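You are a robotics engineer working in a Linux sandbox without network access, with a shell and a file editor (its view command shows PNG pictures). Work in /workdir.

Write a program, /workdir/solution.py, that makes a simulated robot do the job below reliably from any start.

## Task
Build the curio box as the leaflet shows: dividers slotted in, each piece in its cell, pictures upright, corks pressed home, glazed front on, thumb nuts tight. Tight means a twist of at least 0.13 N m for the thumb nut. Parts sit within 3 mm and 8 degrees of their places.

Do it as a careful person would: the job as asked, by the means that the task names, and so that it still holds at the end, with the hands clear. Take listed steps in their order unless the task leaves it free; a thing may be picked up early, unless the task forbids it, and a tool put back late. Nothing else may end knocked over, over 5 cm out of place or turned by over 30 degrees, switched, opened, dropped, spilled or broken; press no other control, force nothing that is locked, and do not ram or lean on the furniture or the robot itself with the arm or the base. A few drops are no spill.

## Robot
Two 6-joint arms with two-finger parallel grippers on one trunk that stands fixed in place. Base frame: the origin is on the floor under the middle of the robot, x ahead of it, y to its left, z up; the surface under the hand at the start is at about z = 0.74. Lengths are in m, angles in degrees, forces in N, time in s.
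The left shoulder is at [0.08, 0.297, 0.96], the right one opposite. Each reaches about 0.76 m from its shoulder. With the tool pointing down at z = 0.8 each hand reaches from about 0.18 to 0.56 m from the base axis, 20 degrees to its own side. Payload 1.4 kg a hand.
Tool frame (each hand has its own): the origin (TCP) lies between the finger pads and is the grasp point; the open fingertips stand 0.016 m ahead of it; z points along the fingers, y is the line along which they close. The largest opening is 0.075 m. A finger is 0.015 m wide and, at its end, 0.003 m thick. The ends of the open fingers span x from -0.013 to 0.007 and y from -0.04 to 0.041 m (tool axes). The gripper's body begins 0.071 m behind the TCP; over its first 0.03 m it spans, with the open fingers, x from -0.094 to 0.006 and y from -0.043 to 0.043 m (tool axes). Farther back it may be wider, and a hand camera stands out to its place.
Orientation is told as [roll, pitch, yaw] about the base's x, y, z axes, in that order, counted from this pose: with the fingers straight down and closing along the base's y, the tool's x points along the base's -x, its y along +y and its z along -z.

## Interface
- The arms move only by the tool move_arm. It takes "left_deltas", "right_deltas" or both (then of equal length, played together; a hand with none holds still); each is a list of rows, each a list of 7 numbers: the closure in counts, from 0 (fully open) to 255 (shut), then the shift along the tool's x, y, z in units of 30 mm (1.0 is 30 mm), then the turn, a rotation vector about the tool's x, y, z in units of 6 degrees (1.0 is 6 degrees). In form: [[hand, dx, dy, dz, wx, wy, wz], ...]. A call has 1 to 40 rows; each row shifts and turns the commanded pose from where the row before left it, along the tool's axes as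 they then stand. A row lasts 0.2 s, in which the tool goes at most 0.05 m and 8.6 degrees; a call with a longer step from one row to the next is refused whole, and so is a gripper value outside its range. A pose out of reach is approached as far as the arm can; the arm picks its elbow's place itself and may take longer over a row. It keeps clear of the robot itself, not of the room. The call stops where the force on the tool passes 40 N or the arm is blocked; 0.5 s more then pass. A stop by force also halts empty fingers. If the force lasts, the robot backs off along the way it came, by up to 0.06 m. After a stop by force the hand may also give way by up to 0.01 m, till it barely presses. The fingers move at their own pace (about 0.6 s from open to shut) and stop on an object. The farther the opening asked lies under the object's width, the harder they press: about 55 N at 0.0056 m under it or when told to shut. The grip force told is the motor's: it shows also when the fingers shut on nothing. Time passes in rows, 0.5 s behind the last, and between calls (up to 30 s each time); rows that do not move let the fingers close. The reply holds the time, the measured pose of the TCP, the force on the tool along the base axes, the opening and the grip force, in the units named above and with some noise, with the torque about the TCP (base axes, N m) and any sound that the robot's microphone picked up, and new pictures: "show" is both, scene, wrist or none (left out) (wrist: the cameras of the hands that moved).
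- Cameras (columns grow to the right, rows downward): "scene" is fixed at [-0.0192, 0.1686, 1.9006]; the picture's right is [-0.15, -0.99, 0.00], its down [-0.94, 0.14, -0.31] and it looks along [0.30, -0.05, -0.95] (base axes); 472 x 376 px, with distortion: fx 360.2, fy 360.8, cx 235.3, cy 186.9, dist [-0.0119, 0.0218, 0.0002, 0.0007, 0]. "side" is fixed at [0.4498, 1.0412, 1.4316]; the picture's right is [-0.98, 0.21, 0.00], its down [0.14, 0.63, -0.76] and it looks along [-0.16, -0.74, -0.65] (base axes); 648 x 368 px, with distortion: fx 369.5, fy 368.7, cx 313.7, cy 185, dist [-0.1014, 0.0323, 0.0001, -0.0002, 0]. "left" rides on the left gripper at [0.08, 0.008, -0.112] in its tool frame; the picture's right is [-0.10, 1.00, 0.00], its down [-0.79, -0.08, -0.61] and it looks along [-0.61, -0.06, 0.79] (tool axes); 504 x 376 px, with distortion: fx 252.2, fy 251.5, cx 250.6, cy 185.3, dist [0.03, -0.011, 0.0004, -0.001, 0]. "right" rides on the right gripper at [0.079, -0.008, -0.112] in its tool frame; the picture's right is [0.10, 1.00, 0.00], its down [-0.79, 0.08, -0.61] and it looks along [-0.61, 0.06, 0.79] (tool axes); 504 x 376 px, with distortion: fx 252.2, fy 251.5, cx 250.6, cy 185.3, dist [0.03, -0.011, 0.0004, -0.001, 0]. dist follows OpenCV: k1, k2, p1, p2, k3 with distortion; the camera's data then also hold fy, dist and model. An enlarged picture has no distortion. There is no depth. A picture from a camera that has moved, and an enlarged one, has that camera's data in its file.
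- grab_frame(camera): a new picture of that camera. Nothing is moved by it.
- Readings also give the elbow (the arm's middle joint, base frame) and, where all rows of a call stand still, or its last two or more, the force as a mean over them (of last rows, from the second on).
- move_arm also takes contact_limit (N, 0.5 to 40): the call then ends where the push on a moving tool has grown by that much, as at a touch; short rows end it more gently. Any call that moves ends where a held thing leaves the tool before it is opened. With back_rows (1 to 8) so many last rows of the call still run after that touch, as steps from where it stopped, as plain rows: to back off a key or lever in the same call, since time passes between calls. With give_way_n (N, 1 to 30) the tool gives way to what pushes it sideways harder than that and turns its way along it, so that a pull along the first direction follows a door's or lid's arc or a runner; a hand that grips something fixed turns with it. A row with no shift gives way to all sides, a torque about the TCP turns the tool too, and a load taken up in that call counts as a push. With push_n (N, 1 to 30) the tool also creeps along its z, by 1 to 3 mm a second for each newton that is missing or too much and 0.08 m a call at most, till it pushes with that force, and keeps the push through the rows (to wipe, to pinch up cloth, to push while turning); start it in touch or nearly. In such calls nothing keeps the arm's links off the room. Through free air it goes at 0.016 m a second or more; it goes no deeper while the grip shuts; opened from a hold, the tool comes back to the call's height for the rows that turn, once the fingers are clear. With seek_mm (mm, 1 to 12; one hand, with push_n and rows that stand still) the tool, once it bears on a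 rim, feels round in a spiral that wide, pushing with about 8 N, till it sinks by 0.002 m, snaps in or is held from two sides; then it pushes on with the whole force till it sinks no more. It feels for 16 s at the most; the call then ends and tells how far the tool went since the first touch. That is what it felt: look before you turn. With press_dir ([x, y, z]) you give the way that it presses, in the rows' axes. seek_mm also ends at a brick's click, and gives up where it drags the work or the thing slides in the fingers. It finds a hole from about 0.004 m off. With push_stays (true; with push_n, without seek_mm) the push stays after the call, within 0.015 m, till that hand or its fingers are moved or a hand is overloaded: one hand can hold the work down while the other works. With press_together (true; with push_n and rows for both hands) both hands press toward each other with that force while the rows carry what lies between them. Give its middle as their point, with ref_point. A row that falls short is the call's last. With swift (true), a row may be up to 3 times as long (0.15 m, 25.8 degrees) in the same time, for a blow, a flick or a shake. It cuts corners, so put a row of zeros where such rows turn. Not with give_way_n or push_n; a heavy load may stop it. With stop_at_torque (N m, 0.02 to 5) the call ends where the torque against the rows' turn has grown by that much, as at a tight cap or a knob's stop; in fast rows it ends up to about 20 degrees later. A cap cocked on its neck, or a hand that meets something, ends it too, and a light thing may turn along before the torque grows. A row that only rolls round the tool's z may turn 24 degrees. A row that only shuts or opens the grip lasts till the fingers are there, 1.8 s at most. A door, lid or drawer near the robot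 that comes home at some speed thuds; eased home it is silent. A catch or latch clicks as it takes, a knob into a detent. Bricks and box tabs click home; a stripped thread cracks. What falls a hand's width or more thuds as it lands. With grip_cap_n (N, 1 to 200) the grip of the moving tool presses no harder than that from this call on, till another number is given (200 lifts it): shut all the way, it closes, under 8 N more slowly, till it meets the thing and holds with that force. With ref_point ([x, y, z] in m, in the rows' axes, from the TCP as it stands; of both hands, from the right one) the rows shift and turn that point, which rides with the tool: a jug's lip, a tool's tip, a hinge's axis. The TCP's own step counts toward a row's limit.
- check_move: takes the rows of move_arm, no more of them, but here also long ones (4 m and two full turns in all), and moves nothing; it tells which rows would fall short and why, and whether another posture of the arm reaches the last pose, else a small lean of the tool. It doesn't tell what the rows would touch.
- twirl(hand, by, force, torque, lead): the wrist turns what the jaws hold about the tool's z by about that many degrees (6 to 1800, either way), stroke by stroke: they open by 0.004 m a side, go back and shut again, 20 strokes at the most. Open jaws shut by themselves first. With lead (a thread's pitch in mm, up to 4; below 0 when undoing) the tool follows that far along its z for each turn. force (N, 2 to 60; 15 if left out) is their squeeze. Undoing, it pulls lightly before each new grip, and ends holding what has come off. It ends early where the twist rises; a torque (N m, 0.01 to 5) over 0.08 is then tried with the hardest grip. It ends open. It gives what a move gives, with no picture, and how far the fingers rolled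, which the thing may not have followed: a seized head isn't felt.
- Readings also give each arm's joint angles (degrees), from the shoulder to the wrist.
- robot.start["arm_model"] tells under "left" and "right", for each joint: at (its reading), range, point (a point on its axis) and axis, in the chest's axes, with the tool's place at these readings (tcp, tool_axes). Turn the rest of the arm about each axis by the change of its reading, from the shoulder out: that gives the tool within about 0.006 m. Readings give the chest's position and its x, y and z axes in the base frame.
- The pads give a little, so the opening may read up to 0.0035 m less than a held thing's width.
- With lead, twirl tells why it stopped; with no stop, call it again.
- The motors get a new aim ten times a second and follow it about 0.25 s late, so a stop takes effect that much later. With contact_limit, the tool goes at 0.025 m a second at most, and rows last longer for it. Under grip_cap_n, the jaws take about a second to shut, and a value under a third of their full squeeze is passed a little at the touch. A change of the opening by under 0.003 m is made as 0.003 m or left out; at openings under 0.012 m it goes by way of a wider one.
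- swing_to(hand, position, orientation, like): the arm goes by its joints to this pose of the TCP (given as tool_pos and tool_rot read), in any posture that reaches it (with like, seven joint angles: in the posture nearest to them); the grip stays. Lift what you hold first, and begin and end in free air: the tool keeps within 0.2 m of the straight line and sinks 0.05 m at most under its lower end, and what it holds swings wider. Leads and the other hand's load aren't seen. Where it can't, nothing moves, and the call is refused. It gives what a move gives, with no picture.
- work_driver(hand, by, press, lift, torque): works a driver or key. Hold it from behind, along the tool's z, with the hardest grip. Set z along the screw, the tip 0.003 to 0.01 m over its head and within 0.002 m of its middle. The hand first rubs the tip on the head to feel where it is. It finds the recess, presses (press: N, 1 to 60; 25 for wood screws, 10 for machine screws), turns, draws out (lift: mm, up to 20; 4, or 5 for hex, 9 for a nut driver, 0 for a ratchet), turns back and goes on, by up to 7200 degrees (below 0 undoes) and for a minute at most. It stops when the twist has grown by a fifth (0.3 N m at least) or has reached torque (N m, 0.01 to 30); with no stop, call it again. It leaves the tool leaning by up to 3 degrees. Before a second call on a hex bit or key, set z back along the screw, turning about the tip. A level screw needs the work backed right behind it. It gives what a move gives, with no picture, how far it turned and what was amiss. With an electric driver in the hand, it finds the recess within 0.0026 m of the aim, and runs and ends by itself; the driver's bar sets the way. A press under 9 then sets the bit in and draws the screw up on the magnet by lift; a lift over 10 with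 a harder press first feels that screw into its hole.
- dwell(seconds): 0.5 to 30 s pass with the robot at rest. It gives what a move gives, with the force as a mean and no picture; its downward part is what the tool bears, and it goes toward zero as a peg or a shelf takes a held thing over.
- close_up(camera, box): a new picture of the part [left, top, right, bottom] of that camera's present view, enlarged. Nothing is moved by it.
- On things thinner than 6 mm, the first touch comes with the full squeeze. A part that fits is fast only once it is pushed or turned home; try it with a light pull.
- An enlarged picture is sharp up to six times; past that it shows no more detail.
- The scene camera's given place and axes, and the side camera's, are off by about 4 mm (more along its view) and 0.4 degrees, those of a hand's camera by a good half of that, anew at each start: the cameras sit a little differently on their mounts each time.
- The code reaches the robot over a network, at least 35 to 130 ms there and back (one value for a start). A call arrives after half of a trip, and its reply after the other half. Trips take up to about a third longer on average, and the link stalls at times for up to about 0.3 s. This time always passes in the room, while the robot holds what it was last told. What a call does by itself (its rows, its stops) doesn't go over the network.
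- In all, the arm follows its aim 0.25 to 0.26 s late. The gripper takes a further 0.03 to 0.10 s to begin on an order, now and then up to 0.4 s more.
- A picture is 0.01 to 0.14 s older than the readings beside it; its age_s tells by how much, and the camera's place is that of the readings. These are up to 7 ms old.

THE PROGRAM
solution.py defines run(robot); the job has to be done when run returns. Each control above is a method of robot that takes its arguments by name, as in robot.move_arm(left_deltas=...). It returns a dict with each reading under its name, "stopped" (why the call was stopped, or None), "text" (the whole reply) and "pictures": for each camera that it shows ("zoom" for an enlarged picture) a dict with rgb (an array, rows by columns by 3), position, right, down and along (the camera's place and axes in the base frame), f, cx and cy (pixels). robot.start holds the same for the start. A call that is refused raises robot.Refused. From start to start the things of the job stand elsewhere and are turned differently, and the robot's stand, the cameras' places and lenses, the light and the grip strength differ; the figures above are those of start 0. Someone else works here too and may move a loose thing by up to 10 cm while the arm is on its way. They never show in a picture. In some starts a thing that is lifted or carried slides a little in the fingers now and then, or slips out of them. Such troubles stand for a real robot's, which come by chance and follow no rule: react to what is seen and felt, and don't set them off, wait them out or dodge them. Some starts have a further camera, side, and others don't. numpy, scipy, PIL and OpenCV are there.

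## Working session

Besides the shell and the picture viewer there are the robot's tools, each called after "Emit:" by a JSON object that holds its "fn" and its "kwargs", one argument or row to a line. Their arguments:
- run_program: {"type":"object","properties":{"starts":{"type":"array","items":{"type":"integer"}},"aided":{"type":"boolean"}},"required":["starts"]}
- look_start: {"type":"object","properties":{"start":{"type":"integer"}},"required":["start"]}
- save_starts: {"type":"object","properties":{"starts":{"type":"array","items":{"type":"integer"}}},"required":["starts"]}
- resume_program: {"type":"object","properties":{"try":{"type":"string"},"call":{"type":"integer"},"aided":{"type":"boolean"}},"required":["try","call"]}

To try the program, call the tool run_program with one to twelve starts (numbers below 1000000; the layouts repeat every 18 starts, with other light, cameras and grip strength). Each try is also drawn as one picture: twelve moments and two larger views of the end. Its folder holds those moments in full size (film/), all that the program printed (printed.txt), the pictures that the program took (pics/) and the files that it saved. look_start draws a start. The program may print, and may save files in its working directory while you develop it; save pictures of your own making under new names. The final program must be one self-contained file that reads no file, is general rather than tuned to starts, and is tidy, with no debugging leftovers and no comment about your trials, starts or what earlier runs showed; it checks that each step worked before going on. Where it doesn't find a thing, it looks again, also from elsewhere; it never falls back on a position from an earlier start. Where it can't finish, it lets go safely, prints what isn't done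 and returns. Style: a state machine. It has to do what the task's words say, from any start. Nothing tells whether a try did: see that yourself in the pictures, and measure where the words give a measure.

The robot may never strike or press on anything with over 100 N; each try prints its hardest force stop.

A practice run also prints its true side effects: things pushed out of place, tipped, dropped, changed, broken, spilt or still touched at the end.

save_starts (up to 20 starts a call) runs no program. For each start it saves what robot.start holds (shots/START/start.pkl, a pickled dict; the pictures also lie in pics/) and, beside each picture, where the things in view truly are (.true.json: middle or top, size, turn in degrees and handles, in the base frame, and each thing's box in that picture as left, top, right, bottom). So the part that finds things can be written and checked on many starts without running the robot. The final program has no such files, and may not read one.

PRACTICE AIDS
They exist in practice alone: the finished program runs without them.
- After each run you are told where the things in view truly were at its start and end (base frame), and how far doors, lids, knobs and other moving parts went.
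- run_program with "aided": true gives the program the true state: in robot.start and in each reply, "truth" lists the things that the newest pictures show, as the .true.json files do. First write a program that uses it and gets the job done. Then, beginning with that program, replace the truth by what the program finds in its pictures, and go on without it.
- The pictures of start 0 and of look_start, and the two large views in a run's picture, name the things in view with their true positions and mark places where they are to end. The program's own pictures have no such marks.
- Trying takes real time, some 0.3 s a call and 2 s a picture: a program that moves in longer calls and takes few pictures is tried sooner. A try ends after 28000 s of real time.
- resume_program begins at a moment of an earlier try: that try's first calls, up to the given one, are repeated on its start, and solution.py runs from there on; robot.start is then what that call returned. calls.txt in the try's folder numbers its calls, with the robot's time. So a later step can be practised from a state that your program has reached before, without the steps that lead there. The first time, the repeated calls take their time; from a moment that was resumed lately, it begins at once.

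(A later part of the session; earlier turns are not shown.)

```bash
cd /workdir; cat src/p8*.py; cat src/p9*.py
```

```text
# ---------------------------------------------------------------------------------------------
# What is known of the bench

class Bench:
    """The poses of the case, the rack, the leaflet and the parts, and the ways to measure them."""

    def __init__(self, robot):
        self.robot, self.parts = robot, kit()
        self.case = self.rack = self.home = self.leaflet = self.mat = self.spaces = self.unseen = None
        self.fix, self.empty = np.eye(4), []

    def missing(self):
        return [part for part in self.parts if part.pose is None]

    def others(self, but=None):
        return [part for part in self.parts if part is not but and part.pose is not None]

    def stock(self):
        """The dividers in the rack."""
        return [part for part in self.others() if part.kind == "divider"
                and (np.abs((inv(self.rack) @ part.pose)[:2, 3]) < [0.15, 0.048]).all()]

    def bodies(self, but=None, rack=True):
        parts = [part for part in self.others(but) if rack or part not in self.stock()]
        return [(self.case, CASE)] + [(self.rack, RACK)] * rack + [(part.pose, part.bulk) for part in parts]

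    def terrain(self, but=None, rack=True):
        if self.leaflet is None:
            return Terrain([])
        return Terrain(self.bodies(but, rack), self.leaflet, max(self.mat[:, 0].max(), self.leaflet[0, 3] + 0.19) + 0.01)

    def marks(self):
        """The case with the large parts that are built in."""
        return CASE + [Posed(part.goal, solid) for part in self.parts if part.placed and not part.small
                       for solid in part.solids]

    def in_case(self, pose):
        return (np.abs((inv(self.case) @ pose)[:2, 3]) < [0.135, 0.072]).all()

    def rack_marks(self):
        """The rack with the dividers that are in it."""
        return RACK + [Posed(inv(self.rack) @ part.pose, solid) for part in self.stock() for solid in part.solids]

    def move_case(self, pose):
        for part in self.others() if self.case is not None else ():
            if self.in_case(part.pose):
                part.pose = pose @ inv(self.case) @ part.pose
        self.case = pose

    def move_rack(self, pose):
        if self.rack is None:
            self.rack = self.home = pose
            for part, (_, (x, y)) in zip(self.parts, RACK_SLOTS):
                part.pose = pose @ at(x * MM, y * MM, 5 * MM)
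        for part in self.stock():
            part.pose = pose @ inv(self.rack) @ part.pose
        self.rack = pose

    def move_all(self, change):
        """Corrects all that the scene camera has told."""
        self.fix, self.case, self.rack, self.home, self.leaflet = (
            change @ pose for pose in (self.fix, self.case, self.rack, self.home, self.leaflet))
        self.mat, self.spaces, self.unseen = (apply(change, points) for points in (self.mat, self.spaces, self.unseen))
        for part in self.others():
            part.pose = change @ part.pose

    def scene(self):
        picture = Picture(self.robot.grab_frame(camera="scene")["pictures"]["scene"])
        picture.pose = self.fix @ picture.told
        return picture

    def find_case(self, whole, hiding):
        """Finds the case in the scene picture. The first time, its size also tells the camera's true height."""
        view = Overview([whole], BENCH, hiding)
        view.keep_to(view.outline())
        contents = [Posed(part.goal, solid) for part in self.parts if part.placed and part.small for solid in part.solids]
        likeness, pose = view.find_large(self.marks() + contents, self.case)
        zoom = close_up(self.robot, "scene", whole, apply(pose, block_hull((-160, 160), (-95, 95), (0, 60)).corners()))
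        fit = Fit([zoom], pose, self.marks(), [TABLE, (pose, contents)],
                  [0.005, 0.005, 0.01 if self.case is None else 1e-4, 1e-3, 1e-3, 0.03], reach=12)
        note("find_case", likeness, fit.score, inv(pose) @ fit.pose, inv(pose if self.case is None else self.case) @ fit.pose)  #D
        if likeness < 0.5 or fit.score < 0.35:
            raise Trouble("the case isn't found")
        if self.case is None:
            self.fix = levelled(fit.pose) @ inv(fit.pose)
            whole.pose = self.fix @ whole.told
        self.move_case(levelled(fit.pose))

    def survey(self, arms):
        """Finds everything that the scene camera shows."""
        whole, hiding = self.scene(), [PLATE] + [arm_body(arm) for arm in arms]
        self.find_case(whole, hiding)
        view = Overview(scan(self.robot, whole, BENCH), BENCH, hiding)
        self.mat = view.outline()
        inland = cv2.erode(view.keep_to(self.mat), np.ones((21, 21)), borderValue=0) > 0
        self.spaces = view.points[::20, ::20][inland[::20, ::20]]
        view.hide([(self.case, self.marks())])
        likeness, rack = view.find_large(FULL_RACK if self.rack is None else self.rack_marks(), self.rack)
        if likeness < 0.5:
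            raise Trouble("the rack isn't found")
        self.move_rack(rack)
        view.hide([(rack, FULL_RACK)], 3)
        front = next(part for part in self.parts if part.kind == "front")
        if not front.placed:
            likeness, pose = view.find_large(FRONT)
            front.pose = pose if likeness > 0.5 else None
            view.hide([(pose, FRONT_PANE)] * (likeness > 0.5), 3)
        if self.leaflet is None:
            self.leaflet = view.find_large(LEAFLET, on_table(0, 0), 1)[1]
        view.hide([(self.leaflet, LEAFLET)], 3)
        self.unseen = view.points[::10, ::10][(inland & ~view.seen)[::10, ::10]]
        self.assign(view, [part for part in self.parts if part.small and not part.placed])

    def assign(self, view, parts):
        """Shares out the spots in a view among these parts. A part whose place is hidden stays where it was."""
        spots = [spot for spot in view.find_small({part.name: part.solids for part in parts})
                 if all(gap_xy(pose, max(spot.values(), key=lambda match: match[0])[1]) > 0.012 for pose in self.empty)]
        scores = np.full((len(parts), len(spots) + len(parts)), 0.58)
        for row, part in zip(scores, parts):
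            row[:len(spots)] = [likeness + 0.06 * (part.pose is not None and gap_xy(part.pose, pose) < 0.02)
                                for likeness, pose in (spot[part.name] for spot in spots)]
        for part, column in zip(parts, linear_sum_assignment(scores, maximize=True)[1]):
            if column < len(spots):
                part.pose = spots[column][part.name][1]
                if part.kind == "block":
                    picture = min(view.pictures[1:] or view.pictures,
                                  key=lambda tile: np.abs(tile.pixels(part.pose[:3, 3]) / tile.size - 0.5).max())
                    part.pose = read_block(picture, part.pose, part.name)[1]
            elif part.pose is not None and view.share(view.seen, apply(part.pose, part.middle)) > 0.7:
                part.pose = None
        note("assign", len(spots), [p.name for p in parts if p.pose is None], np.sort(scores.max(1))[:3])  #D

    def disturbed(self):
        """Whether the scene picture shows bare mat where something should be."""
        view = Overview([self.scene()], BENCH)
        points = [apply(part.pose, part.middle) for part in self.others() if part.small]
        points += [apply(self.case, [x, y, 0.02]) for x in (-0.12, 0.12) for y in (-0.055, 0.055)]
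        points += [apply(self.rack, [x, y, 0.012]) for x in (-0.135, 0.135) for y in (-0.03, 0.03)]
        points += [apply(part.pose, [x, y, 0.006]) for part in self.others() if part.kind == "front"
                   for x in (-0.133, 0.133) for y in (-0.07, 0.07)]
        shares = [view.share(view.bare, point) for point in points]
        if max(shares) > 0.4: note("disturbed", max(shares), points[int(np.argmax(shares))] / MM)  #D
        return max(shares) > 0.65

    def sight(self, arm, hiding=()):
        """A picture of the hand's camera and the tool's pose, both set right by the case that the picture shows."""
        picture = arm.picture()
        scenery = [TABLE, arm.hand(), *hiding] + [(part.pose, part.bulk) for part in self.parts if part.placed and part.small]
        best = None
        for reach in (9, 26):
            fit = Fit([picture], self.case, self.marks(), scenery, np.array([0.004] * 3 + [0.01] * 3) * reach / 9,
                      axes=arm.pose, reach=reach, rounds=(4, 3, 2, 2))
            best = fit if best is None or fit.score > best.score + 0.05 else best
            if best.score > 0.55:
                break
        self.score = best.score, best.count  #D
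        if best.score < 0.45: keep("sight", picture, best, scenery)  #D
        if best.score < 0.3:
            raise Trouble("the hand's camera doesn't show the case where it was")
        fix = self.case @ inv(best.pose)
        picture.pose = fix @ picture.pose
        return picture, fix @ arm.pose

    def follow_case(self, arm, tool, share=1.0):
        """Moves the case toward where the arm's readings put it, given the tool's pose from a sight."""
        self.move_case(blend(self.case, levelled(frame(self.case[:3, :3], (arm.pose @ inv(tool) @ self.case)[:3, 3])), share))

    def close_fit(self, arm, picture, tool, part, pose, sigma, axes=None, scenery=(), depths=(-4, -2, 2, 4)):
        """Fits a small part to a close-up. `sigma` holds in the tool's axes unless others are given."""
        zoom = close_up(self.robot, arm.side, picture, part.around(pose, 1.3))
        middle, scenery = apply(pose, part.middle), [arm.hand(tool, 1.0), *scenery]
        variants = [shifted(pose, unit(middle - zoom.pose[:3, 3]) * depth * MM) for depth in depths]
        fit = Fit([zoom], pose, part.bulk, scenery, sigma, axes=frame(tool[:3, :3] if axes is None else axes, middle),
                  reach=24, blind=True, rounds=(5, 4, 3, 2), variants=variants)
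        keep("close", zoom, fit, scenery, fit.score < 0.5)  #D
        return fit

    def find_rack(self, picture, hiding):
        """Measures the rack in a picture of a hand's camera. Tells whether it shows it standing on the mat."""
        around = [self.rack @ at(x * MM, y * MM, 0, turn * DEG)
                  for x in (-14, 0, 14) for y in range(-18, 19, 6) for turn in range(-6, 7, 3)]
        fits = []
        for reach, variants in ((14, ()), (8, around)):
            if not fits or fits[0].score < 0.55:
                fits.append(Fit([picture], self.rack, self.rack_marks(), [TABLE, *hiding], [0.01, 0.01, 0.001, 0.002, 0.002, 0.05],
                                reach=reach, variants=variants))
        fit = max(fits, key=lambda fit: fit.score)
        note("  rack", [fit.score for fit in fits], fit.count, inv(self.rack) @ fit.pose, "home", inv(self.home) @ fit.pose)  #D
        keep("rack", picture, fit, [TABLE, *hiding], fit.score < 0.6)  #D
        if fit.score > 0.35:
            self.move_rack(fit.pose)
        return fit.score > 0.35

    def locate(self, arm, part):
        """Measures a part under the hand. Returns the part that it turns out to be, or None where there is none."""
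        picture = arm.picture()
        if part.small:
            view = Overview([picture], part.pose[:2, 3] + np.array([[-0.09], [0.09]]), [arm.hand()])
            rivals = [rival for rival in self.parts if rival.kind == part.kind and not rival.placed]
            matches = {rival: view.match(part.pose, rival.solids, 0.016) for rival in [part] + rivals}
            note("  locate", part.name, {r.name: m[0] for r, m in matches.items()}, inv(part.pose) @ matches[part][1])  #D
            if matches[part][0] < 0.6: keep("locate", picture)  #D
            if max(likeness for likeness, _ in matches.values()) < 0.5:
                return None
            if part.kind == "block":
                zoom = close_up(self.robot, arm.side, picture, part.around(matches[part][1], 1.6))
                matches = {rival: read_block(zoom, matches[part][1], rival.name) for rival in rivals}
                note("  read", {r.name: m[0] for r, m in matches.items()}, inv(part.pose) @ matches[part][1])  #D
                if max(likeness for likeness, _ in matches.values()) < 0.5:
                    return None
            found = max(matches, key=lambda rival: matches[rival][0] + 0.03 * (rival is part))
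            part.pose, found.pose = found.pose, matches[found][1]
            part = found
        elif part in self.stock() and not self.find_rack(picture, [arm.hand()]):
            return None
        yaw = 1e-4 if part.turns is ROUND else 0.03
        scenery = [TABLE, arm.hand()] + self.bodies(part)
        fit = Fit([picture], part.pose, part.solids, scenery,
                  [0.002 if part.kind == "divider" else 0.006, 0.006, 0.001, 0.002, 0.002, yaw], reach=16 if part.kind == "front" else 6)
        note("  hover", fit.score, fit.count, inv(part.pose) @ fit.pose)  #D
        keep("hover", picture, fit, scenery, fit.score < 0.5)  #D
        if fit.score > 0.4:
            part.pose = fit.pose
        elif not part.small:
            return None
        if part.small:
            fit = self.close_fit(arm, picture, arm.pose, part, part.pose, [0.003] * 3 + [0.002, 0.002, yaw], np.eye(3))
            note("  close", fit.score, fit.count, inv(part.pose) @ fit.pose)  #D
            if fit.score > 0.5:
                part.pose = fit.pose
        return part

    def in_place(self, arm, part):
        """Where the hand's camera shows a part that should be in its place; None where it doesn't show it there."""
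        picture, tool = self.sight(arm)
        goal = self.case @ part.goal
        if part.small:
            fit = self.close_fit(arm, picture, tool, part, goal, [0.002] * 3 + [0.02, 0.02, 0.02 if part.kind == "block" else 1e-4],
                                 np.eye(3), self.bodies(part), ())
        else:
            scenery = [TABLE, arm.hand(tool)] + self.bodies(part)
            fit = Fit([picture], goal, part.solids, scenery, [0.001, 0.001, 0.003, 0.01, 0.02, 0.005], reach=5)
            keep("check", picture, fit, scenery, fit.score < 0.5)  #D
        note("  offset", fit.score, fit.count, inv(goal) @ fit.pose, self.score)  #D
        return fit.pose if fit.score > 0.3 else None

    def blind_spots(self):
        """Groups of points on the free mat that the scene camera hasn't shown, the largest first."""
        terrain = self.terrain()
        points, groups = np.array([point for point in self.unseen if terrain.clearance(point[None] - 8 * MM * UP, 4)]), []
        while len(points) > 3:
            near = norm(points[:, None] - points) < 0.09
            near = near[near.sum(1).argmax()]
            groups.append(points[near][::1 + near.sum() // 12])
            points = points[~near]
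        return groups

    def stages(self, part):
        """Places to put a part down on its way: free slots for a short divider, free spots on the mat for a small part."""
        if part.name == "short divider":
            return [self.case @ twin.goal for twin in self.parts if twin.name == part.name and twin is not part
                    and not any(gap_xy(other.pose, self.case @ twin.goal) < 0.01 for other in self.others() if other.name == part.name)]
        terrain, spots = self.terrain(), []
        disc = np.array([[r * np.cos(a), r * np.sin(a), 0.002] for r in (0.008, 0.02, 0.032) for a in ROUND])
        for x, y, _ in sorted(self.spaces, key=lambda space: norm(space[:2] - [0.33, 0])) if part.small else ():
            if len(spots) < 20 and terrain.clearance(apply(on_table(x, y), disc), 7):
                spots.append(on_table(x, y))
        return [spot @ at(yaw=yaw) for spot in spots for yaw in (ROUND[::2] if part.kind == "block" else [0])]


# ---------------------------------------------------------------------------------------------
# Feeding a held part into its place

class Insertion:
    """Guides a held part by sight. Poses called `relative` are told from the part's goal.

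    For a large part, the other arm is the `helper`: its camera shows from the side how the part hangs in the fingers.
    """

    def __init__(self, bench, arm, helper, part, held, goal):
        self.bench, self.arm, self.helper, self.part, self.held, self.goal = bench, arm, helper, part, held, goal
        self.depth, self.bias, self.tool = part.entry - part.goal[2, 3], np.zeros(6), arm.pose

    def tool_at(self, relative):
        return self.goal @ relative @ inv(self.held)

    def helper_pose(self, terrain):
        """The pose from which the other hand has the best view of the part, clear of the working arm."""
        arm, helper, part = self.arm, self.helper, self.part
        busy = cKDTree(np.vstack([body_points(arm, arm.angles(self.tool_at(at(z=z)))) for z in (0, 0.04, 0.09)]))
        marks = apply(raised(self.goal, self.depth), part.outline[::1 + len(part.outline) // 60])
        holder = (self.tool_at(at(z=self.depth)), arm.hand()[1] + [WRIST, CAMERA])
        face = self.goal[:3, 1] if part.kind == "divider" else UP
        options = []
        for yaw, lean, distance, row in itertools.product(np.arange(0, 131, 15) * np.sign(SHOULDER[arm.side][1]),
                                                          (0, 12, 24, 36, 48), (0.29, 0.33, 0.38), (-0.15, -0.36)):
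            pose = looking_at(helper, marks.mean(0), pointing(yaw * DEG, lean * DEG), distance, row)
            q, camera = helper.angles(pose), pose @ helper.calibration.mounts[helper.side]
            if slack(q) < 6 * DEG or camera[0, 3] < 0.15:
                continue
            body = body_points(helper, q)
            if terrain.clearance(body - UP * 0.02, 12) and busy.query(body[::3])[0].min() > 0.055:
                local, rays = apply(inv(camera), marks), marks - camera[:3, 3]
                seen = np.mean((np.abs(local[:, :2] / local[:, 2:]) < [0.93, 0.7]).all(1)
                               & (cast([holder, helper.hand(pose)], camera[:3, 3], rays)[1] > 1))
                options.append((seen**2 * min(abs(unit(rays.mean(0)) @ face), 0.55) / distance**0.5, pose))
        note("helper", len(options), max([o[0] for o in options] + [0]))  #D
        return max(options, key=lambda option: option[0])[1] if options else None

    def look(self, wide=False):
        """The part's relative pose."""
        picture, self.tool = self.bench.sight(self.arm, [(self.arm.pose @ self.held, self.part.bulk)])
        if not self.part.small:
            self.fit_large(picture, wide)
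        elif wide:
            pose = self.tool @ self.held
            fit = self.bench.close_fit(self.arm, picture, self.tool, self.part, pose, [0.002, 0.0005, 0.002, 0.01, 0.03, 0.01])
            note("  in hand", fit.score, inv(self.tool) @ fit.pose @ inv(self.held))  #D
            if fit.score > 0.6 and np.abs(apply(fit.pose, self.part.points) - apply(pose, self.part.points)).max() > 1.2 * MM:
                self.held = inv(self.tool) @ fit.pose
        relative = inv(self.goal) @ self.tool @ self.held
        note("  look", relative, self.bench.score, self.arm.force)  #D
        return relative

    def fit_large(self, picture, wide):
        """Measures how a large part hangs in the fingers."""
        bench, part, tool = self.bench, self.part, self.tool
        pictures, holder = [picture], (tool, self.arm.hand()[1] + [CAMERA])
        scenery = [TABLE, (bench.case, bench.marks()), holder]
        if self.helper:
            side, stand = bench.sight(self.helper, [holder, (tool @ self.held, part.bulk)])
            pictures.insert(0, close_up(bench.robot, self.helper.side, side, part.around(tool @ self.held, [1.1, 1.1, 1.4])))
            scenery.append(self.helper.hand(stand))
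        variants = [tool @ frame(rot_y(a * DEG)) @ self.held for a in (-12, -9, -6, -4, -2, 2, 4, 6, 9, 12)]
        fit = Fit(pictures, tool @ self.held, part.solids, scenery, [0.004, 0.001, 0.004, 0.01, 0.05, 0.005], axes=tool,
                  reach=14 if wide else 0, rounds=(6, 4, 3, 2, 2), blind=part.kind == "divider", variants=variants)
        note("  large", fit.score, fit.count, inv(tool) @ fit.pose @ inv(self.held))  #D
        if wide or fit.score < 0.5: keep("large", pictures[0], fit, scenery)  #D
        if fit.score > 0.4:
            self.held = inv(tool) @ fit.pose

    def align(self, wanted, probes, tolerance):
        """Comes down again and again, learning the arm's error, till the probes are where `wanted` puts them."""
        self.arm.line(raised(self.tool_at(wanted), 0.009))
        for gain in (1.0, 0.8, 0.6, 0.5, 0.5, 0.4, 0.4, 0.4):
            self.arm.come_down(self.tool_at(wanted), self.bias)
            reached = self.look()
            if (np.abs(apply(reached, probes) - apply(wanted, probes)) < np.multiply(tolerance, MM)).all():
                break
            self.bias += (self.arm.angles(self.tool_at(wanted)) - self.arm.angles(self.tool)) * gain

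    def command(self, poses):
        self.arm.swing(*(self.arm.angles(self.tool_at(relative)) + self.bias for relative in poses))

    def drop_in(self):
        """Lowers the part straight into its seat, feeling round where it bears on the rim. Tells whether it is in."""
        arm, kind = self.arm, self.part.kind
        probes = np.array([(x, y, 0) for x, y in {"front": STUDS, "block": [(-15, -20), (15, 20)]}.get(kind, [(0, 0)])]) * MM
        self.align(at(z=self.depth + 3 * MM), probes, (0.45, 0.45, 2) if len(probes) == 1 else (0.65, 0.65, 2.5))
        arm.sink(8 * MM)
        for radius in (2, 3.2, 4.5, None):
            if apply(self.look(), probes)[:, 2].max() < max(self.depth - 2 * MM, self.depth / 2):
                break
            if radius is None:
                return False
            arm.wiggle(radius * MM)
        arm.sink(self.depth, 4)
        for _ in range(3):
            arm.wiggle(2 * MM, 1)
            if apply(self.look(), probes)[:, 2].max() < 1.5 * MM + 0.5 * MM * (kind == "front"):
                return True
            arm.sink(3 * MM)
        return False

    def slot_in(self):
        """Feeds a divider in, first the end near the hand, then the other one. Tells whether it is down."""
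        grip, half = inv(self.held), self.part.points[:, 0].max()
        end = np.sign(grip[0, 3] if abs(grip[0, 3]) > 0.012 else grip[0, 0])
        ends = np.array([[end * half, 0, 0], [-end * half, 0, 0]])

        def posed(back, aside, height, rise, swing=0.0):
            """The near end drawn back, aside and over the rim; the far end higher and swung aside (all in mm)."""
            turn = rot_z(-end * swing * MM / 2 / half) @ rot_y(end * rise * MM / 2 / half)
            return at(end * (half - back * MM), aside * MM, self.depth + height * MM) @ frame(turn) @ at(-end * half)

        def heights():
            return (apply(self.look(), ends)[:, 2] - self.depth) / MM

        def to_and_fro(amount):
            return amount * np.array([1, 1, -1, -1, 1, 1, -1, -1, 0])

        self.align(posed(1, 0, 3, 7), ends, [(0.9, 0.35, 2), (3, 0.9, 3)])
        self.command([posed(1, 0, height, 7) for height in (0, -2, -4)])
        for amount in (3, 4.5, 6, None):
            if heights()[0] < -1.5:
                break
            if amount is None:
                return False
            self.command([posed(1, aside, -4, 7) for aside in to_and_fro(amount)])
        self.command([posed(back, 0, -5, rise) for back, rise in ((-2, 7), (-3, 5), (-3, 2), (-3, 0), (-3, -2))])
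        for amount in (4, 7, 10, 13, None):
            now = heights()
            if now[1] < -1.5:
                break
            if amount is None:
                return False
            self.command([posed(-3, 0, -5, -2, swing) for swing in to_and_fro(amount)])
        for _ in range(8):
            self.command([posed(0, 0, height, 0) for height in np.linspace(now.mean(), now.mean() - 12, 4)[1:]])
            before, now = now, heights()
            if now.mean() > before.mean() - 2:
                if now.max() < 4 - self.depth / MM:
                    return True
                self.arm.wiggle(2 * MM)
        return False
```

```bash
cd /workdir; cat src/pb*.py
```

```text
# ---------------------------------------------------------------------------------------------
# The job

PARKED = {side: np.array([sign * 80, 5, 94, 72, 0, 0]) * DEG for side, sign in zip(SIDES, (1, -1))}


def calibration_views(arm, case, terrain, count):
    """Joint readings, as different as can be, at which the hand's camera shows the case."""
    views = []
    for yaw, lean, bank, distance, x in itertools.product((0, -35, 35, -70, 70), (20, 0, 40), (0, -20, 20),
                                                          (0.22, 0.19, 0.26), (0, -0.06, 0.06)):
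        axes = pointing(bearing(arm.side, case[:3, 3]) + yaw * DEG, lean * DEG, bank * DEG)
        pose = looking_at(arm, apply(case, [x, 0, 0.02]), axes, distance)
        q = arm.angles(pose)
        if slack(q) > 4 * DEG and terrain.clearance(body_points(arm, q) - UP * 0.03, 12):
            views.append(q)
    chosen = views[:1]
    while len(chosen) < min(count, len(views)):
        chosen.append(max(views, key=lambda q: norm((chosen - q) * [3, 2, 1.5, 1, 1, 0.6]).min()))
    return chosen


def learn_from_view(arm, known):
    """Takes the case and the fingers in the hand's picture into the calibration, which has had `known` such views."""
    calibration, picture, best = arm.calibration, arm.picture(), None
    for roll in (0, -3, 3, -6, 6) if known < 3 else (0,):
        start = picture.pose @ at(yaw=roll * DEG) @ inv(picture.pose) @ calibration.case()
        fit = Fit([picture], start, CASE, [TABLE, arm.hand()], [0.02] * 3 + [0.1] * 3, axes=arm.pose,
                  reach=56 if known < 2 else 30, rounds=(8, 6, 4, 3, 2, 2))
        best = fit if best is None or fit.score > best.score else best
        if best.score > 0.75:
            break
    note("  view", known, best.score, best.count, inv(arm.pose) @ best.pose @ inv(calibration.case()) @ arm.pose)  #D
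    keep("view", picture, best, [TABLE, arm.hand()], best.score < 0.65)  #D
    if best.score < 0.65 or not calibration.update(arm.side, arm.q, best, calibration.case, [0.5 * MM] * 3 + [0.1 * DEG] * 3):
        return False
    picture.pose, ends, roots = arm.camera, finger_models(75, FINGER), finger_models(75)
    fit = Fit([picture], arm.pose, ends[:6] + ends[8:14], [TABLE, (arm.pose, roots[6:8] + roots[14:] + [PALM])],
              [0.004] * 3 + [0.002] * 3, reach=0 if known else 12)
    note("  fingers", fit.score, inv(arm.pose) @ fit.pose)  #D
    if fit.score > 0.6:
        calibration.update(arm.side, arm.q, fit, lambda state: calibration.tool(arm.side, arm.q, state),
                           [0.3 * MM] * 3 + [5 * DEG] * 3)
    return True


class Job:
    """The state machine. Each state does one step, checks it, and returns the next state.

    `part` is the part in work, `route` its way, and `held` its pose in the tool's frame while it is in the jaws.
    """
    TRIES = 10

    def __init__(self, robot):
        self.robot, self.bench, self.calibration = robot, Bench(robot), Calibration()
        self.arms = [Arm(robot, side, self.calibration) for side in SIDES]
        self.part, self.route, self.held, self.origin, self.calibrated = self.bench.parts[0], None, None, None, False

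    def run(self):
        state = self.survey
        state = resumed(self, state)  #D
        while state:
            try:
                entered(self, state)  #D
                state = state()
            except (Trouble, self.robot.Refused) as trouble:
                print(f"{self.part.name}: {trouble}")
                note("TROUBLE", self.part.name, str(trouble))  #D
                state = self.retry(self.recover) if state != self.finish else None
            except Exception:  #D
                state = crashed(self)  #D
        undone = [part.name for part in self.bench.parts if not part.done]
        print("Not done: " + ", ".join(undone) if undone else "The curio box is built.")

    def retry(self, state, count=1):
        """Counts a try at the part in work, and leads on to this state while tries are left."""
        self.part.tries += count
        return state if self.part.tries <= self.TRIES else self.finish

    def other(self, arm):
        return self.arms[arm is self.arms[0]]

    def swing(self, arm, q):
        waypoints = plan_swing(arm, q, self.bench.terrain(), self.other(arm))
        if waypoints is None:
            raise Trouble(f"the {arm.side} arm has no free way")
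        arm.swing(*waypoints, pause=2)

    def go(self, arm, pose):
        self.swing(arm, arm.angles(pose))

    def park(self, *arms):
        for arm in sorted(arms, key=lambda arm: -arm.pose[2, 3]):
            if np.abs(arm.q - PARKED[arm.side]).max() > 8 * DEG:
                self.swing(arm, PARKED[arm.side])
            if not arm.in_step:
                arm.get_in_step()

    def look_from(self, arm, pose):
        self.park(self.other(arm))
        arm.jaws(0.075)
        self.go(arm, pose)

    def take_hold(self):
        """Comes down on the part and shuts the jaws on it."""
        part, route, arm = self.part, self.route, self.route.arm
        self.origin = part.pose @ route.touch
        arm.settle(raised(self.origin, 0.027), 1.5 * MM, 3 * MM)
        arm.nudge(self.origin, pause=1)
        arm.settle(self.origin, 1.2 * MM)
        note("  at grip", inv(self.origin) @ arm.pose, arm.force)  #D
        arm.jaws(0, grip_cap_n=40 if part.small else 200)
        note("  shut", arm.width / MM, arm.reply[arm.side + "_finger_force"], inv(self.origin) @ arm.pose, arm.force)  #D
        if not self.holds() or arm.width > part.width(route.grip) + 3 * MM:
            raise Trouble("the jaws haven't shut on it")

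    def holds(self):
        return self.route.arm.width > max(self.part.width(self.route.grip) - 5 * MM, MM)

    def let_go(self, pose, opening=16 * MM):
        """Opens the jaws on a part that stands at this pose, and draws the hand up."""
        arm = self.route.arm
        arm.send([blend(arm.command, arm.reading, 0.7)])
        arm.jaws(max(arm.width + RELEASE + MM, opening))
        self.part.pose, self.held, arm.load = pose, None, NO_LOAD
        arm.line(raised(arm.pose, 0.06))

    def follow_case(self, before):
        """Keeps the route's end in the case, which stood at `before`."""
        if self.bench.in_case(self.bench.case @ inv(before) @ self.route.end):
            self.route = self.route._replace(end=self.bench.case @ inv(before) @ self.route.end)

    # The states

    def survey(self):
        self.park(*self.arms)
        self.bench.survey(self.arms)
        if not self.calibrated:
            return self.calibrate
        return self.search if self.bench.missing() else self.choose

    def calibrate(self):
        bench = self.bench
        self.calibration.loosen_case(6 * MM, bench.case)
        for arm in self.arms:
            self.park(self.other(arm))
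            known = 0
            for q in calibration_views(arm, bench.case, bench.terrain(), 12):
                if known < 7:
                    self.swing(arm, q)
                    known += learn_from_view(arm, known)
            if known < 4:
                raise Trouble(f"the {arm.side} camera doesn't show the case")
        note("calibrated", inv(bench.case) @ self.calibration.case(), self.calibration.state[:20] / MM, self.calibration.state[20:40] / MM)  #D
        bench.move_all(self.calibration.case() @ inv(bench.case))
        self.calibrated = True
        return self.search if bench.missing() else self.choose

    def search(self):
        """Looks with the hands' cameras for the parts that the scene camera doesn't show."""
        bench = self.bench
        for points in bench.blind_spots():
            wanted = [part for part in bench.missing() if part.small]
            for arm, pose in viewpoints(self.arms, points, bench.terrain())[:1] if wanted else ():
                self.look_from(arm, pose)
                picture = arm.picture()
                area = points[:, :2].mean(0) + np.array([[-0.15], [0.15]])
                view = Overview([picture], area, [PLATE, arm.hand(), (bench.leaflet, LEAFLET)])
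                view.keep_to(bench.mat)
                view.hide(bench.bodies() + [(part.pose, FRONT_PANE) for part in bench.others() if part.kind == "front"], 3)
                note("  search", points.mean(0) / MM, len(points))  #D
                keep("search", picture)  #D
                bench.assign(view, wanted)
        if bench.missing():
            bench.empty.clear()
        return self.choose

    def choose(self):
        """Takes up the next part of the leaflet, and of several like pieces the one that is easiest to get."""
        bench = self.bench
        waiting = [part for part in bench.parts if not part.done]
        if not waiting:
            return self.finish
        part = waiting[0]
        if part.name == "short divider":
            part = max((twin for twin in waiting if twin.name == part.name), key=lambda twin: gap_xy(bench.case @ twin.goal, bench.rack))
        self.part = part
        if part.placed:
            return self.press if part.kind == "cork" else self.screw
        pieces = [twin for twin in waiting if twin.name == part.name and twin.pose is not None]
        if not pieces or bench.disturbed():
            return self.retry(self.survey)
        stages, routes = bench.stages(part), {}
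        for piece in pieces:
            router = Router(self.arms, part, bench.case @ part.goal, bench.terrain(piece))
            route = router.best(piece.pose, stages)
            if route is None and part.small and not any(routes.values()):
                route = plan_drag(self.arms, part, piece.pose, router)
            note("  route", piece.pose[:2, 3] / MM, route and (route.cost, route.deed, route.arm.side, np.arccos(-route.grip[2, 2]) / DEG, route.grip[0, 3] / MM, np.arcsin(route.touch[2, 1]) / DEG, route.end[:2, 3] / MM))  #D
            routes[piece] = route
        stock, handle = [piece for piece in pieces if piece in bench.stock()], None
        if stock and (astray(bench.rack, bench.home) or not all(routes.values())):
            handle = min(bench.stock(), key=lambda piece: piece.pose[0, 3])
            if not any(route for piece, route in routes.items() if piece is not handle):
                shift = plan_shift(self.arms, bench, handle, [piece for piece in stock if piece is not handle] or stock)
                note("  shift", shift and (shift.cost, inv(bench.home) @ shift.end @ inv(handle.pose) @ bench.rack, np.arcsin(shift.touch[2, 1]) / DEG))  #D
                if shift:
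                    self.part, self.route = handle, shift
                    return self.approach
        options = [(route.cost - 20 * bench.in_case(piece.pose) + 50 * (route.deed == "drag" or piece is handle), route, piece)
                   for piece, route in routes.items() if route]
        if not options:
            print(f"{part.name}: it is out of reach")
            return self.retry(self.survey, 3)
        _, self.route, piece = min(options, key=lambda option: option[0])
        part.pose, piece.pose = piece.pose, part.pose
        return self.approach

    def approach(self):
        """Brings the hand over the part and measures it."""
        part, route, arm, expected = self.part, self.route, self.route.arm, self.part.pose
        self.park(self.other(arm))
        arm.jaws(0 if route.deed == "drag" else part.opening(route.touch), grip_cap_n=200)
        self.go(arm, raised(expected @ route.touch, 0.07 if route.deed == "drag" else HOVER))
        found = self.bench.locate(arm, part)
        if found is None:
            self.bench.empty.append(expected)
            part.pose = None if part.small else expected
            return self.retry(self.survey)
        if found is not part or gap_yaw(part.pose, expected) > 12 * DEG or slack(arm.angles(part.pose @ route.touch)) < DEG:
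            return self.retry(self.choose)
        return {"drag": self.drag, "shift": self.shift}.get(route.deed, self.grip)

    def drag(self):
        """Draws a far part nearer, with a light touch on its far edge."""
        part, arm = self.part, self.route.arm
        start, way = part.pose @ self.route.touch, (self.route.end - part.pose)[:3, 3] * [1, 1, 0]
        note("  true", true_at(part.name, part.pose, self.robot))  #D
        arm.line(raised(start, 0.02))
        arm.settle(raised(start, 0.008), MM, 2 * MM)
        note("  at drag", inv(start) @ arm.pose, arm.force)  #D
        press = CONFIG.get("press", {}).get(start_number(), 3)
        arm.swing(*(arm.leaning(arm.angles(start), FINGERTIP, -UP * force) for force in np.linspace(0, press, 5)), pause=2)
        note("  touch", (arm.pose[:3, 3] - start[:3, 3]) / MM, arm.force, true_at(part.name, part.pose, self.robot))  #D
        before = arm.pose
        for share in np.arange(1, 4) / 3:
            arm.swing(*(arm.leaning(arm.angles(shifted(start, way * s)), FINGERTIP, -UP * press) for s in np.linspace(share - 1 / 3, share, 5)[1:]))
            note("  pulled", (arm.pose[:3, 3] - start[:3, 3]) / MM, arm.force, true_at(part.name, part.pose, self.robot))  #D
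            keep("pull", arm.picture())  #D
        part.pose = levelled(shifted(part.pose, arm.pose[:3, 3] - before[:3, 3]))
        arm.line(raised(arm.pose, 0.01), raised(arm.pose, 0.06), step=15 * MM)
        note("  dragged", true_at(part.name, part.pose, self.robot))  #D
        return self.retry(self.choose)

    def shift(self):
        """Slides the rack over the mat, holding it by one of its dividers."""
        bench, part, route, arm = self.bench, self.part, self.route, self.route.arm
        seat, end = inv(bench.rack) @ part.pose, route.end @ route.touch
        end = shifted(end, (route.end - end @ inv(route.grip))[:3, 3] * [1, 1, 0] + 2 * MM * UP)
        self.take_hold()
        note("  rack truth", true_rack(self.robot))  #D
        arm.line(end, step=8 * MM, turn=2 * DEG)
        arm.settle(end, 2 * MM, 4 * MM, 3)
        note("  shifted", inv(end) @ arm.pose, arm.force, arm.width / MM, true_rack(self.robot))  #D
        bench.move_rack(levelled(arm.pose @ inv(route.grip) @ inv(seat)))
        self.let_go(part.pose, 24 * MM)
        if not bench.find_rack(arm.picture(), [arm.hand()]):
            raise Trouble("the rack isn't where it was put")
        note("  rack truth", true_rack(self.robot))  #D
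        return self.retry(self.choose)

    def grip(self):
        """Takes the part, lifts it and measures how it sits in the fingers."""
        bench, part, route, arm = self.bench, self.part, self.route, self.route.arm
        racked = part in bench.stock()
        self.take_hold()
        held = inv(arm.pose) @ part.pose
        if part.kind != "front":
            held = frame(rot(np.cross(held[:3, :3] @ route.grip[:3, 1], [0, 1, 0]))) @ held
        held[1, 3] -= apply(held, part.middle)[1]
        self.held, part.pose, arm.load = held, None, apply(held, part.outline)
        if part.small:
            self.measure_held([0.002, 0.0005, 0.002, 0.01, 0.004, 0.01], (-4, -2, 2, 4))
        arm.line(raised(self.origin, HOVER + 0.012), step=10 * MM)
        if part.small:
            self.measure_held([0.001, 0.0005, 0.001, 0.01, 0.004, 0.01], ())
        if not self.holds():
            raise Trouble("it hasn't come along")
        if racked and not bench.find_rack(arm.picture(), [arm.hand(), (arm.pose @ self.held, part.bulk)]):
            note("  RACK NOT SEEN", true_rack(self.robot))  #D
        return self.carry()

    def carry(self):
        return self.put_down if self.route.deed == "stage" and self.part.small else self.insert

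    def measure_held(self, sigma, depths):
        arm = self.route.arm
        fit = self.bench.close_fit(arm, arm.picture(), arm.pose, self.part, arm.pose @ self.held, sigma, depths=depths)
        note("  held", fit.score, fit.count, inv(arm.pose) @ fit.pose @ inv(self.held), "ideal", inv(arm.pose) @ fit.pose @ self.route.grip)  #D
        if fit.score > 0.45:
            self.held = inv(arm.pose) @ fit.pose

    def put_down(self):
        """Sets the part on the mat, from where it is taken again with another grip or by the other hand."""
        arm = self.route.arm
        target = self.route.end @ inv(self.held)
        self.go(arm, raised(target, HOVER))
        arm.settle(raised(target, 0.012), 2 * MM, 3 * MM)
        arm.settle(raised(target, -0.003), 2 * MM, MM, 4)
        note("  down", inv(target) @ arm.pose, arm.force)  #D
        self.let_go(levelled(arm.pose @ self.held))
        return self.retry(self.choose)

    def insert(self):
        """Brings the part over its place and feeds it in."""
        bench, part, route, arm = self.bench, self.part, self.route, self.route.arm
        helper = None if part.small else self.other(arm)
        self.go(arm, raised(route.end, max(0.065, part.entry - part.goal[2, 3] + 0.04)) @ inv(self.held))
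        tool, before = bench.sight(arm, [(arm.pose @ self.held, part.bulk)])[1], bench.case
        note("  over", inv(tool) @ arm.pose, bench.score)  #D
        if gap_xy(tool, arm.pose) > 5 * MM:
            bench.follow_case(arm, tool)
            self.follow_case(before)
        insertion = Insertion(bench, arm, helper, part, self.held, self.route.end)
        if helper:
            stand = insertion.helper_pose(bench.terrain())
            if stand is None:
                insertion.helper = None
            else:
                helper.jaws(0.075)
                self.go(helper, stand)
        insertion.look(wide=True)
        seated = insertion.slot_in() if part.kind == "divider" else insertion.drop_in()
        self.held = insertion.held
        if not seated:
            raise Trouble("it doesn't go in")
        if part.kind == "nut":
            return self.start_nut
        self.let_go(insertion.goal)
        return self.check if route.deed == "insert" else self.retry(self.choose)

    def check(self):
        """Looks whether the part has stayed in its place, from a second side if it doesn't seem so."""
        bench, part = self.bench, self.part
        goal = bench.case @ part.goal

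        def home(pose):
            return pose is not None and norm(apply(pose, part.points) - apply(goal, part.points)).max() < 3.5 * MM

        pose = bench.in_place(self.route.arm, part)
        note("  true", true_of(part.name, part.pose))  #D
        if not home(pose):
            top = apply(goal, part.points[part.points[:, 2] > part.points[:, 2].max() - MM])
            for arm, stand in viewpoints(self.arms, raised(np.eye(4), 0.003)[:3, 3] + top, bench.terrain())[:1]:
                self.look_from(arm, stand)
                pose = bench.in_place(arm, part)
        if not home(pose):
            part.pose = pose
            raise Trouble("it isn't in its place")
        part.pose, part.placed, part.done = goal, True, part.kind != "cork"
        return self.choose

    def press(self):
        """Presses a cork home."""
        bench, cork = self.bench, self.part
        top, terrain, options = apply(cork.pose, [0, 0, 0.016]), bench.terrain(), []
        for arm, lean, yaw in itertools.product(self.arms, (15, 25, 35), (0, -25, 25)):
            axes = pointing(bearing(arm.side, top) + yaw * DEG, lean * DEG)
            pose = frame(axes, top - axes @ FINGERTIP)
            options.append((strain(arm, raised(pose, 0.004), 0, terrain) + 0.2 * lean + 0.1 * abs(yaw) + (arm is not self.route.arm), arm, pose))
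        cost, arm, pose = min(options, key=lambda option: option[0])
        note("  press with", cost, arm.side, np.arccos(-pose[2, 2]) / DEG, arm.angles(pose) / DEG)  #D
        if cost == np.inf:
            raise Trouble("no hand gets at it")
        self.park(self.other(arm))
        arm.jaws(0, grip_cap_n=200)
        self.go(arm, raised(pose, HOVER))
        if not press_cork(bench, arm, pose):
            raise Trouble("it hasn't gone home")
        cork.goal = at(*cork.goal[:2, 3], CORK_HOME * MM)
        cork.pose, cork.done = bench.case @ cork.goal, True
        return self.choose

    def start_nut(self):
        """Gives a nut its first turn before the jaws let go of it."""
        bench, nut, arm = self.bench, self.part, self.route.arm
        self.held, arm.load, nut.pose, nut.placed = None, NO_LOAD, bench.case @ nut.goal, True
        bench.follow_case(arm, bench.sight(arm)[1])
        screwing = Screwing(bench, arm, nut, self.route.grip)
        screwing.turn()
        screwing.back()
        return self.tighten(screwing)

    def screw(self):
        """Comes back to a nut that is on its stud."""
        arm = self.route.arm
        screwing = Screwing(self.bench, arm, self.part, self.route.grip)
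        start = screwing.tool_at(0)
        self.park(self.other(arm))
        arm.jaws(NUT_OPENING)
        self.go(arm, raised(start, HOVER))
        arm.line(raised(start, 0.012))
        arm.settle(start)
        return self.tighten(screwing)

    def tighten(self, screwing):
        nut, arm, unseen = self.part, screwing.arm, 0
        for _ in range(int(3600 * DEG / screwing.angle)):
            unseen = 0 if screwing.measure() else unseen + 1
            if unseen > 3:
                nut.pose, nut.placed = None, False
                raise Trouble("it isn't seen on its stud")
            if screwing.turn():
                arm.jaws(NUT_OPENING)
                arm.line(raised(arm.pose, 0.05))
                nut.goal = at(*nut.goal[:2, 3], NUT_SEATED * MM)
                nut.pose, nut.done = self.bench.case @ nut.goal, True
                return self.choose
            screwing.back()
        raise Trouble("it doesn't get tight")

    def recover(self):
        """Draws the hands up. A part that is still held goes on its way; else the bench is surveyed anew."""
        for arm in self.arms:
            holding = self.held is not None and arm is self.route.arm
            if holding and not self.holds():
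                self.held, arm.load, holding = None, NO_LOAD, False
            if arm.pose[2, 3] < TABLE_Z + 0.11:
                if not holding:
                    arm.jaws(min(arm.width + 0.012, 0.075))
                arm.line(raised(arm.pose, 0.05))
        if self.held is None:
            return self.survey
        self.park(*self.arms)
        before = self.bench.case
        self.bench.find_case(self.bench.scene(), [PLATE] + [arm_body(arm) for arm in self.arms])
        self.follow_case(before)
        return self.carry()

    def finish(self):
        """Puts back what is still held, and takes the hands clear."""
        if self.held is not None:
            self.go(self.route.arm, raised(self.origin, HOVER))
            self.route.arm.settle(raised(self.origin, 0.015))
            self.route.arm.settle(self.origin, 1.5 * MM, tries=3)
            self.let_go(self.route.arm.pose @ self.held)
        self.park(*self.arms)


def run(robot):
    robot = Logged(robot)  #D
    Job(robot).run()
```

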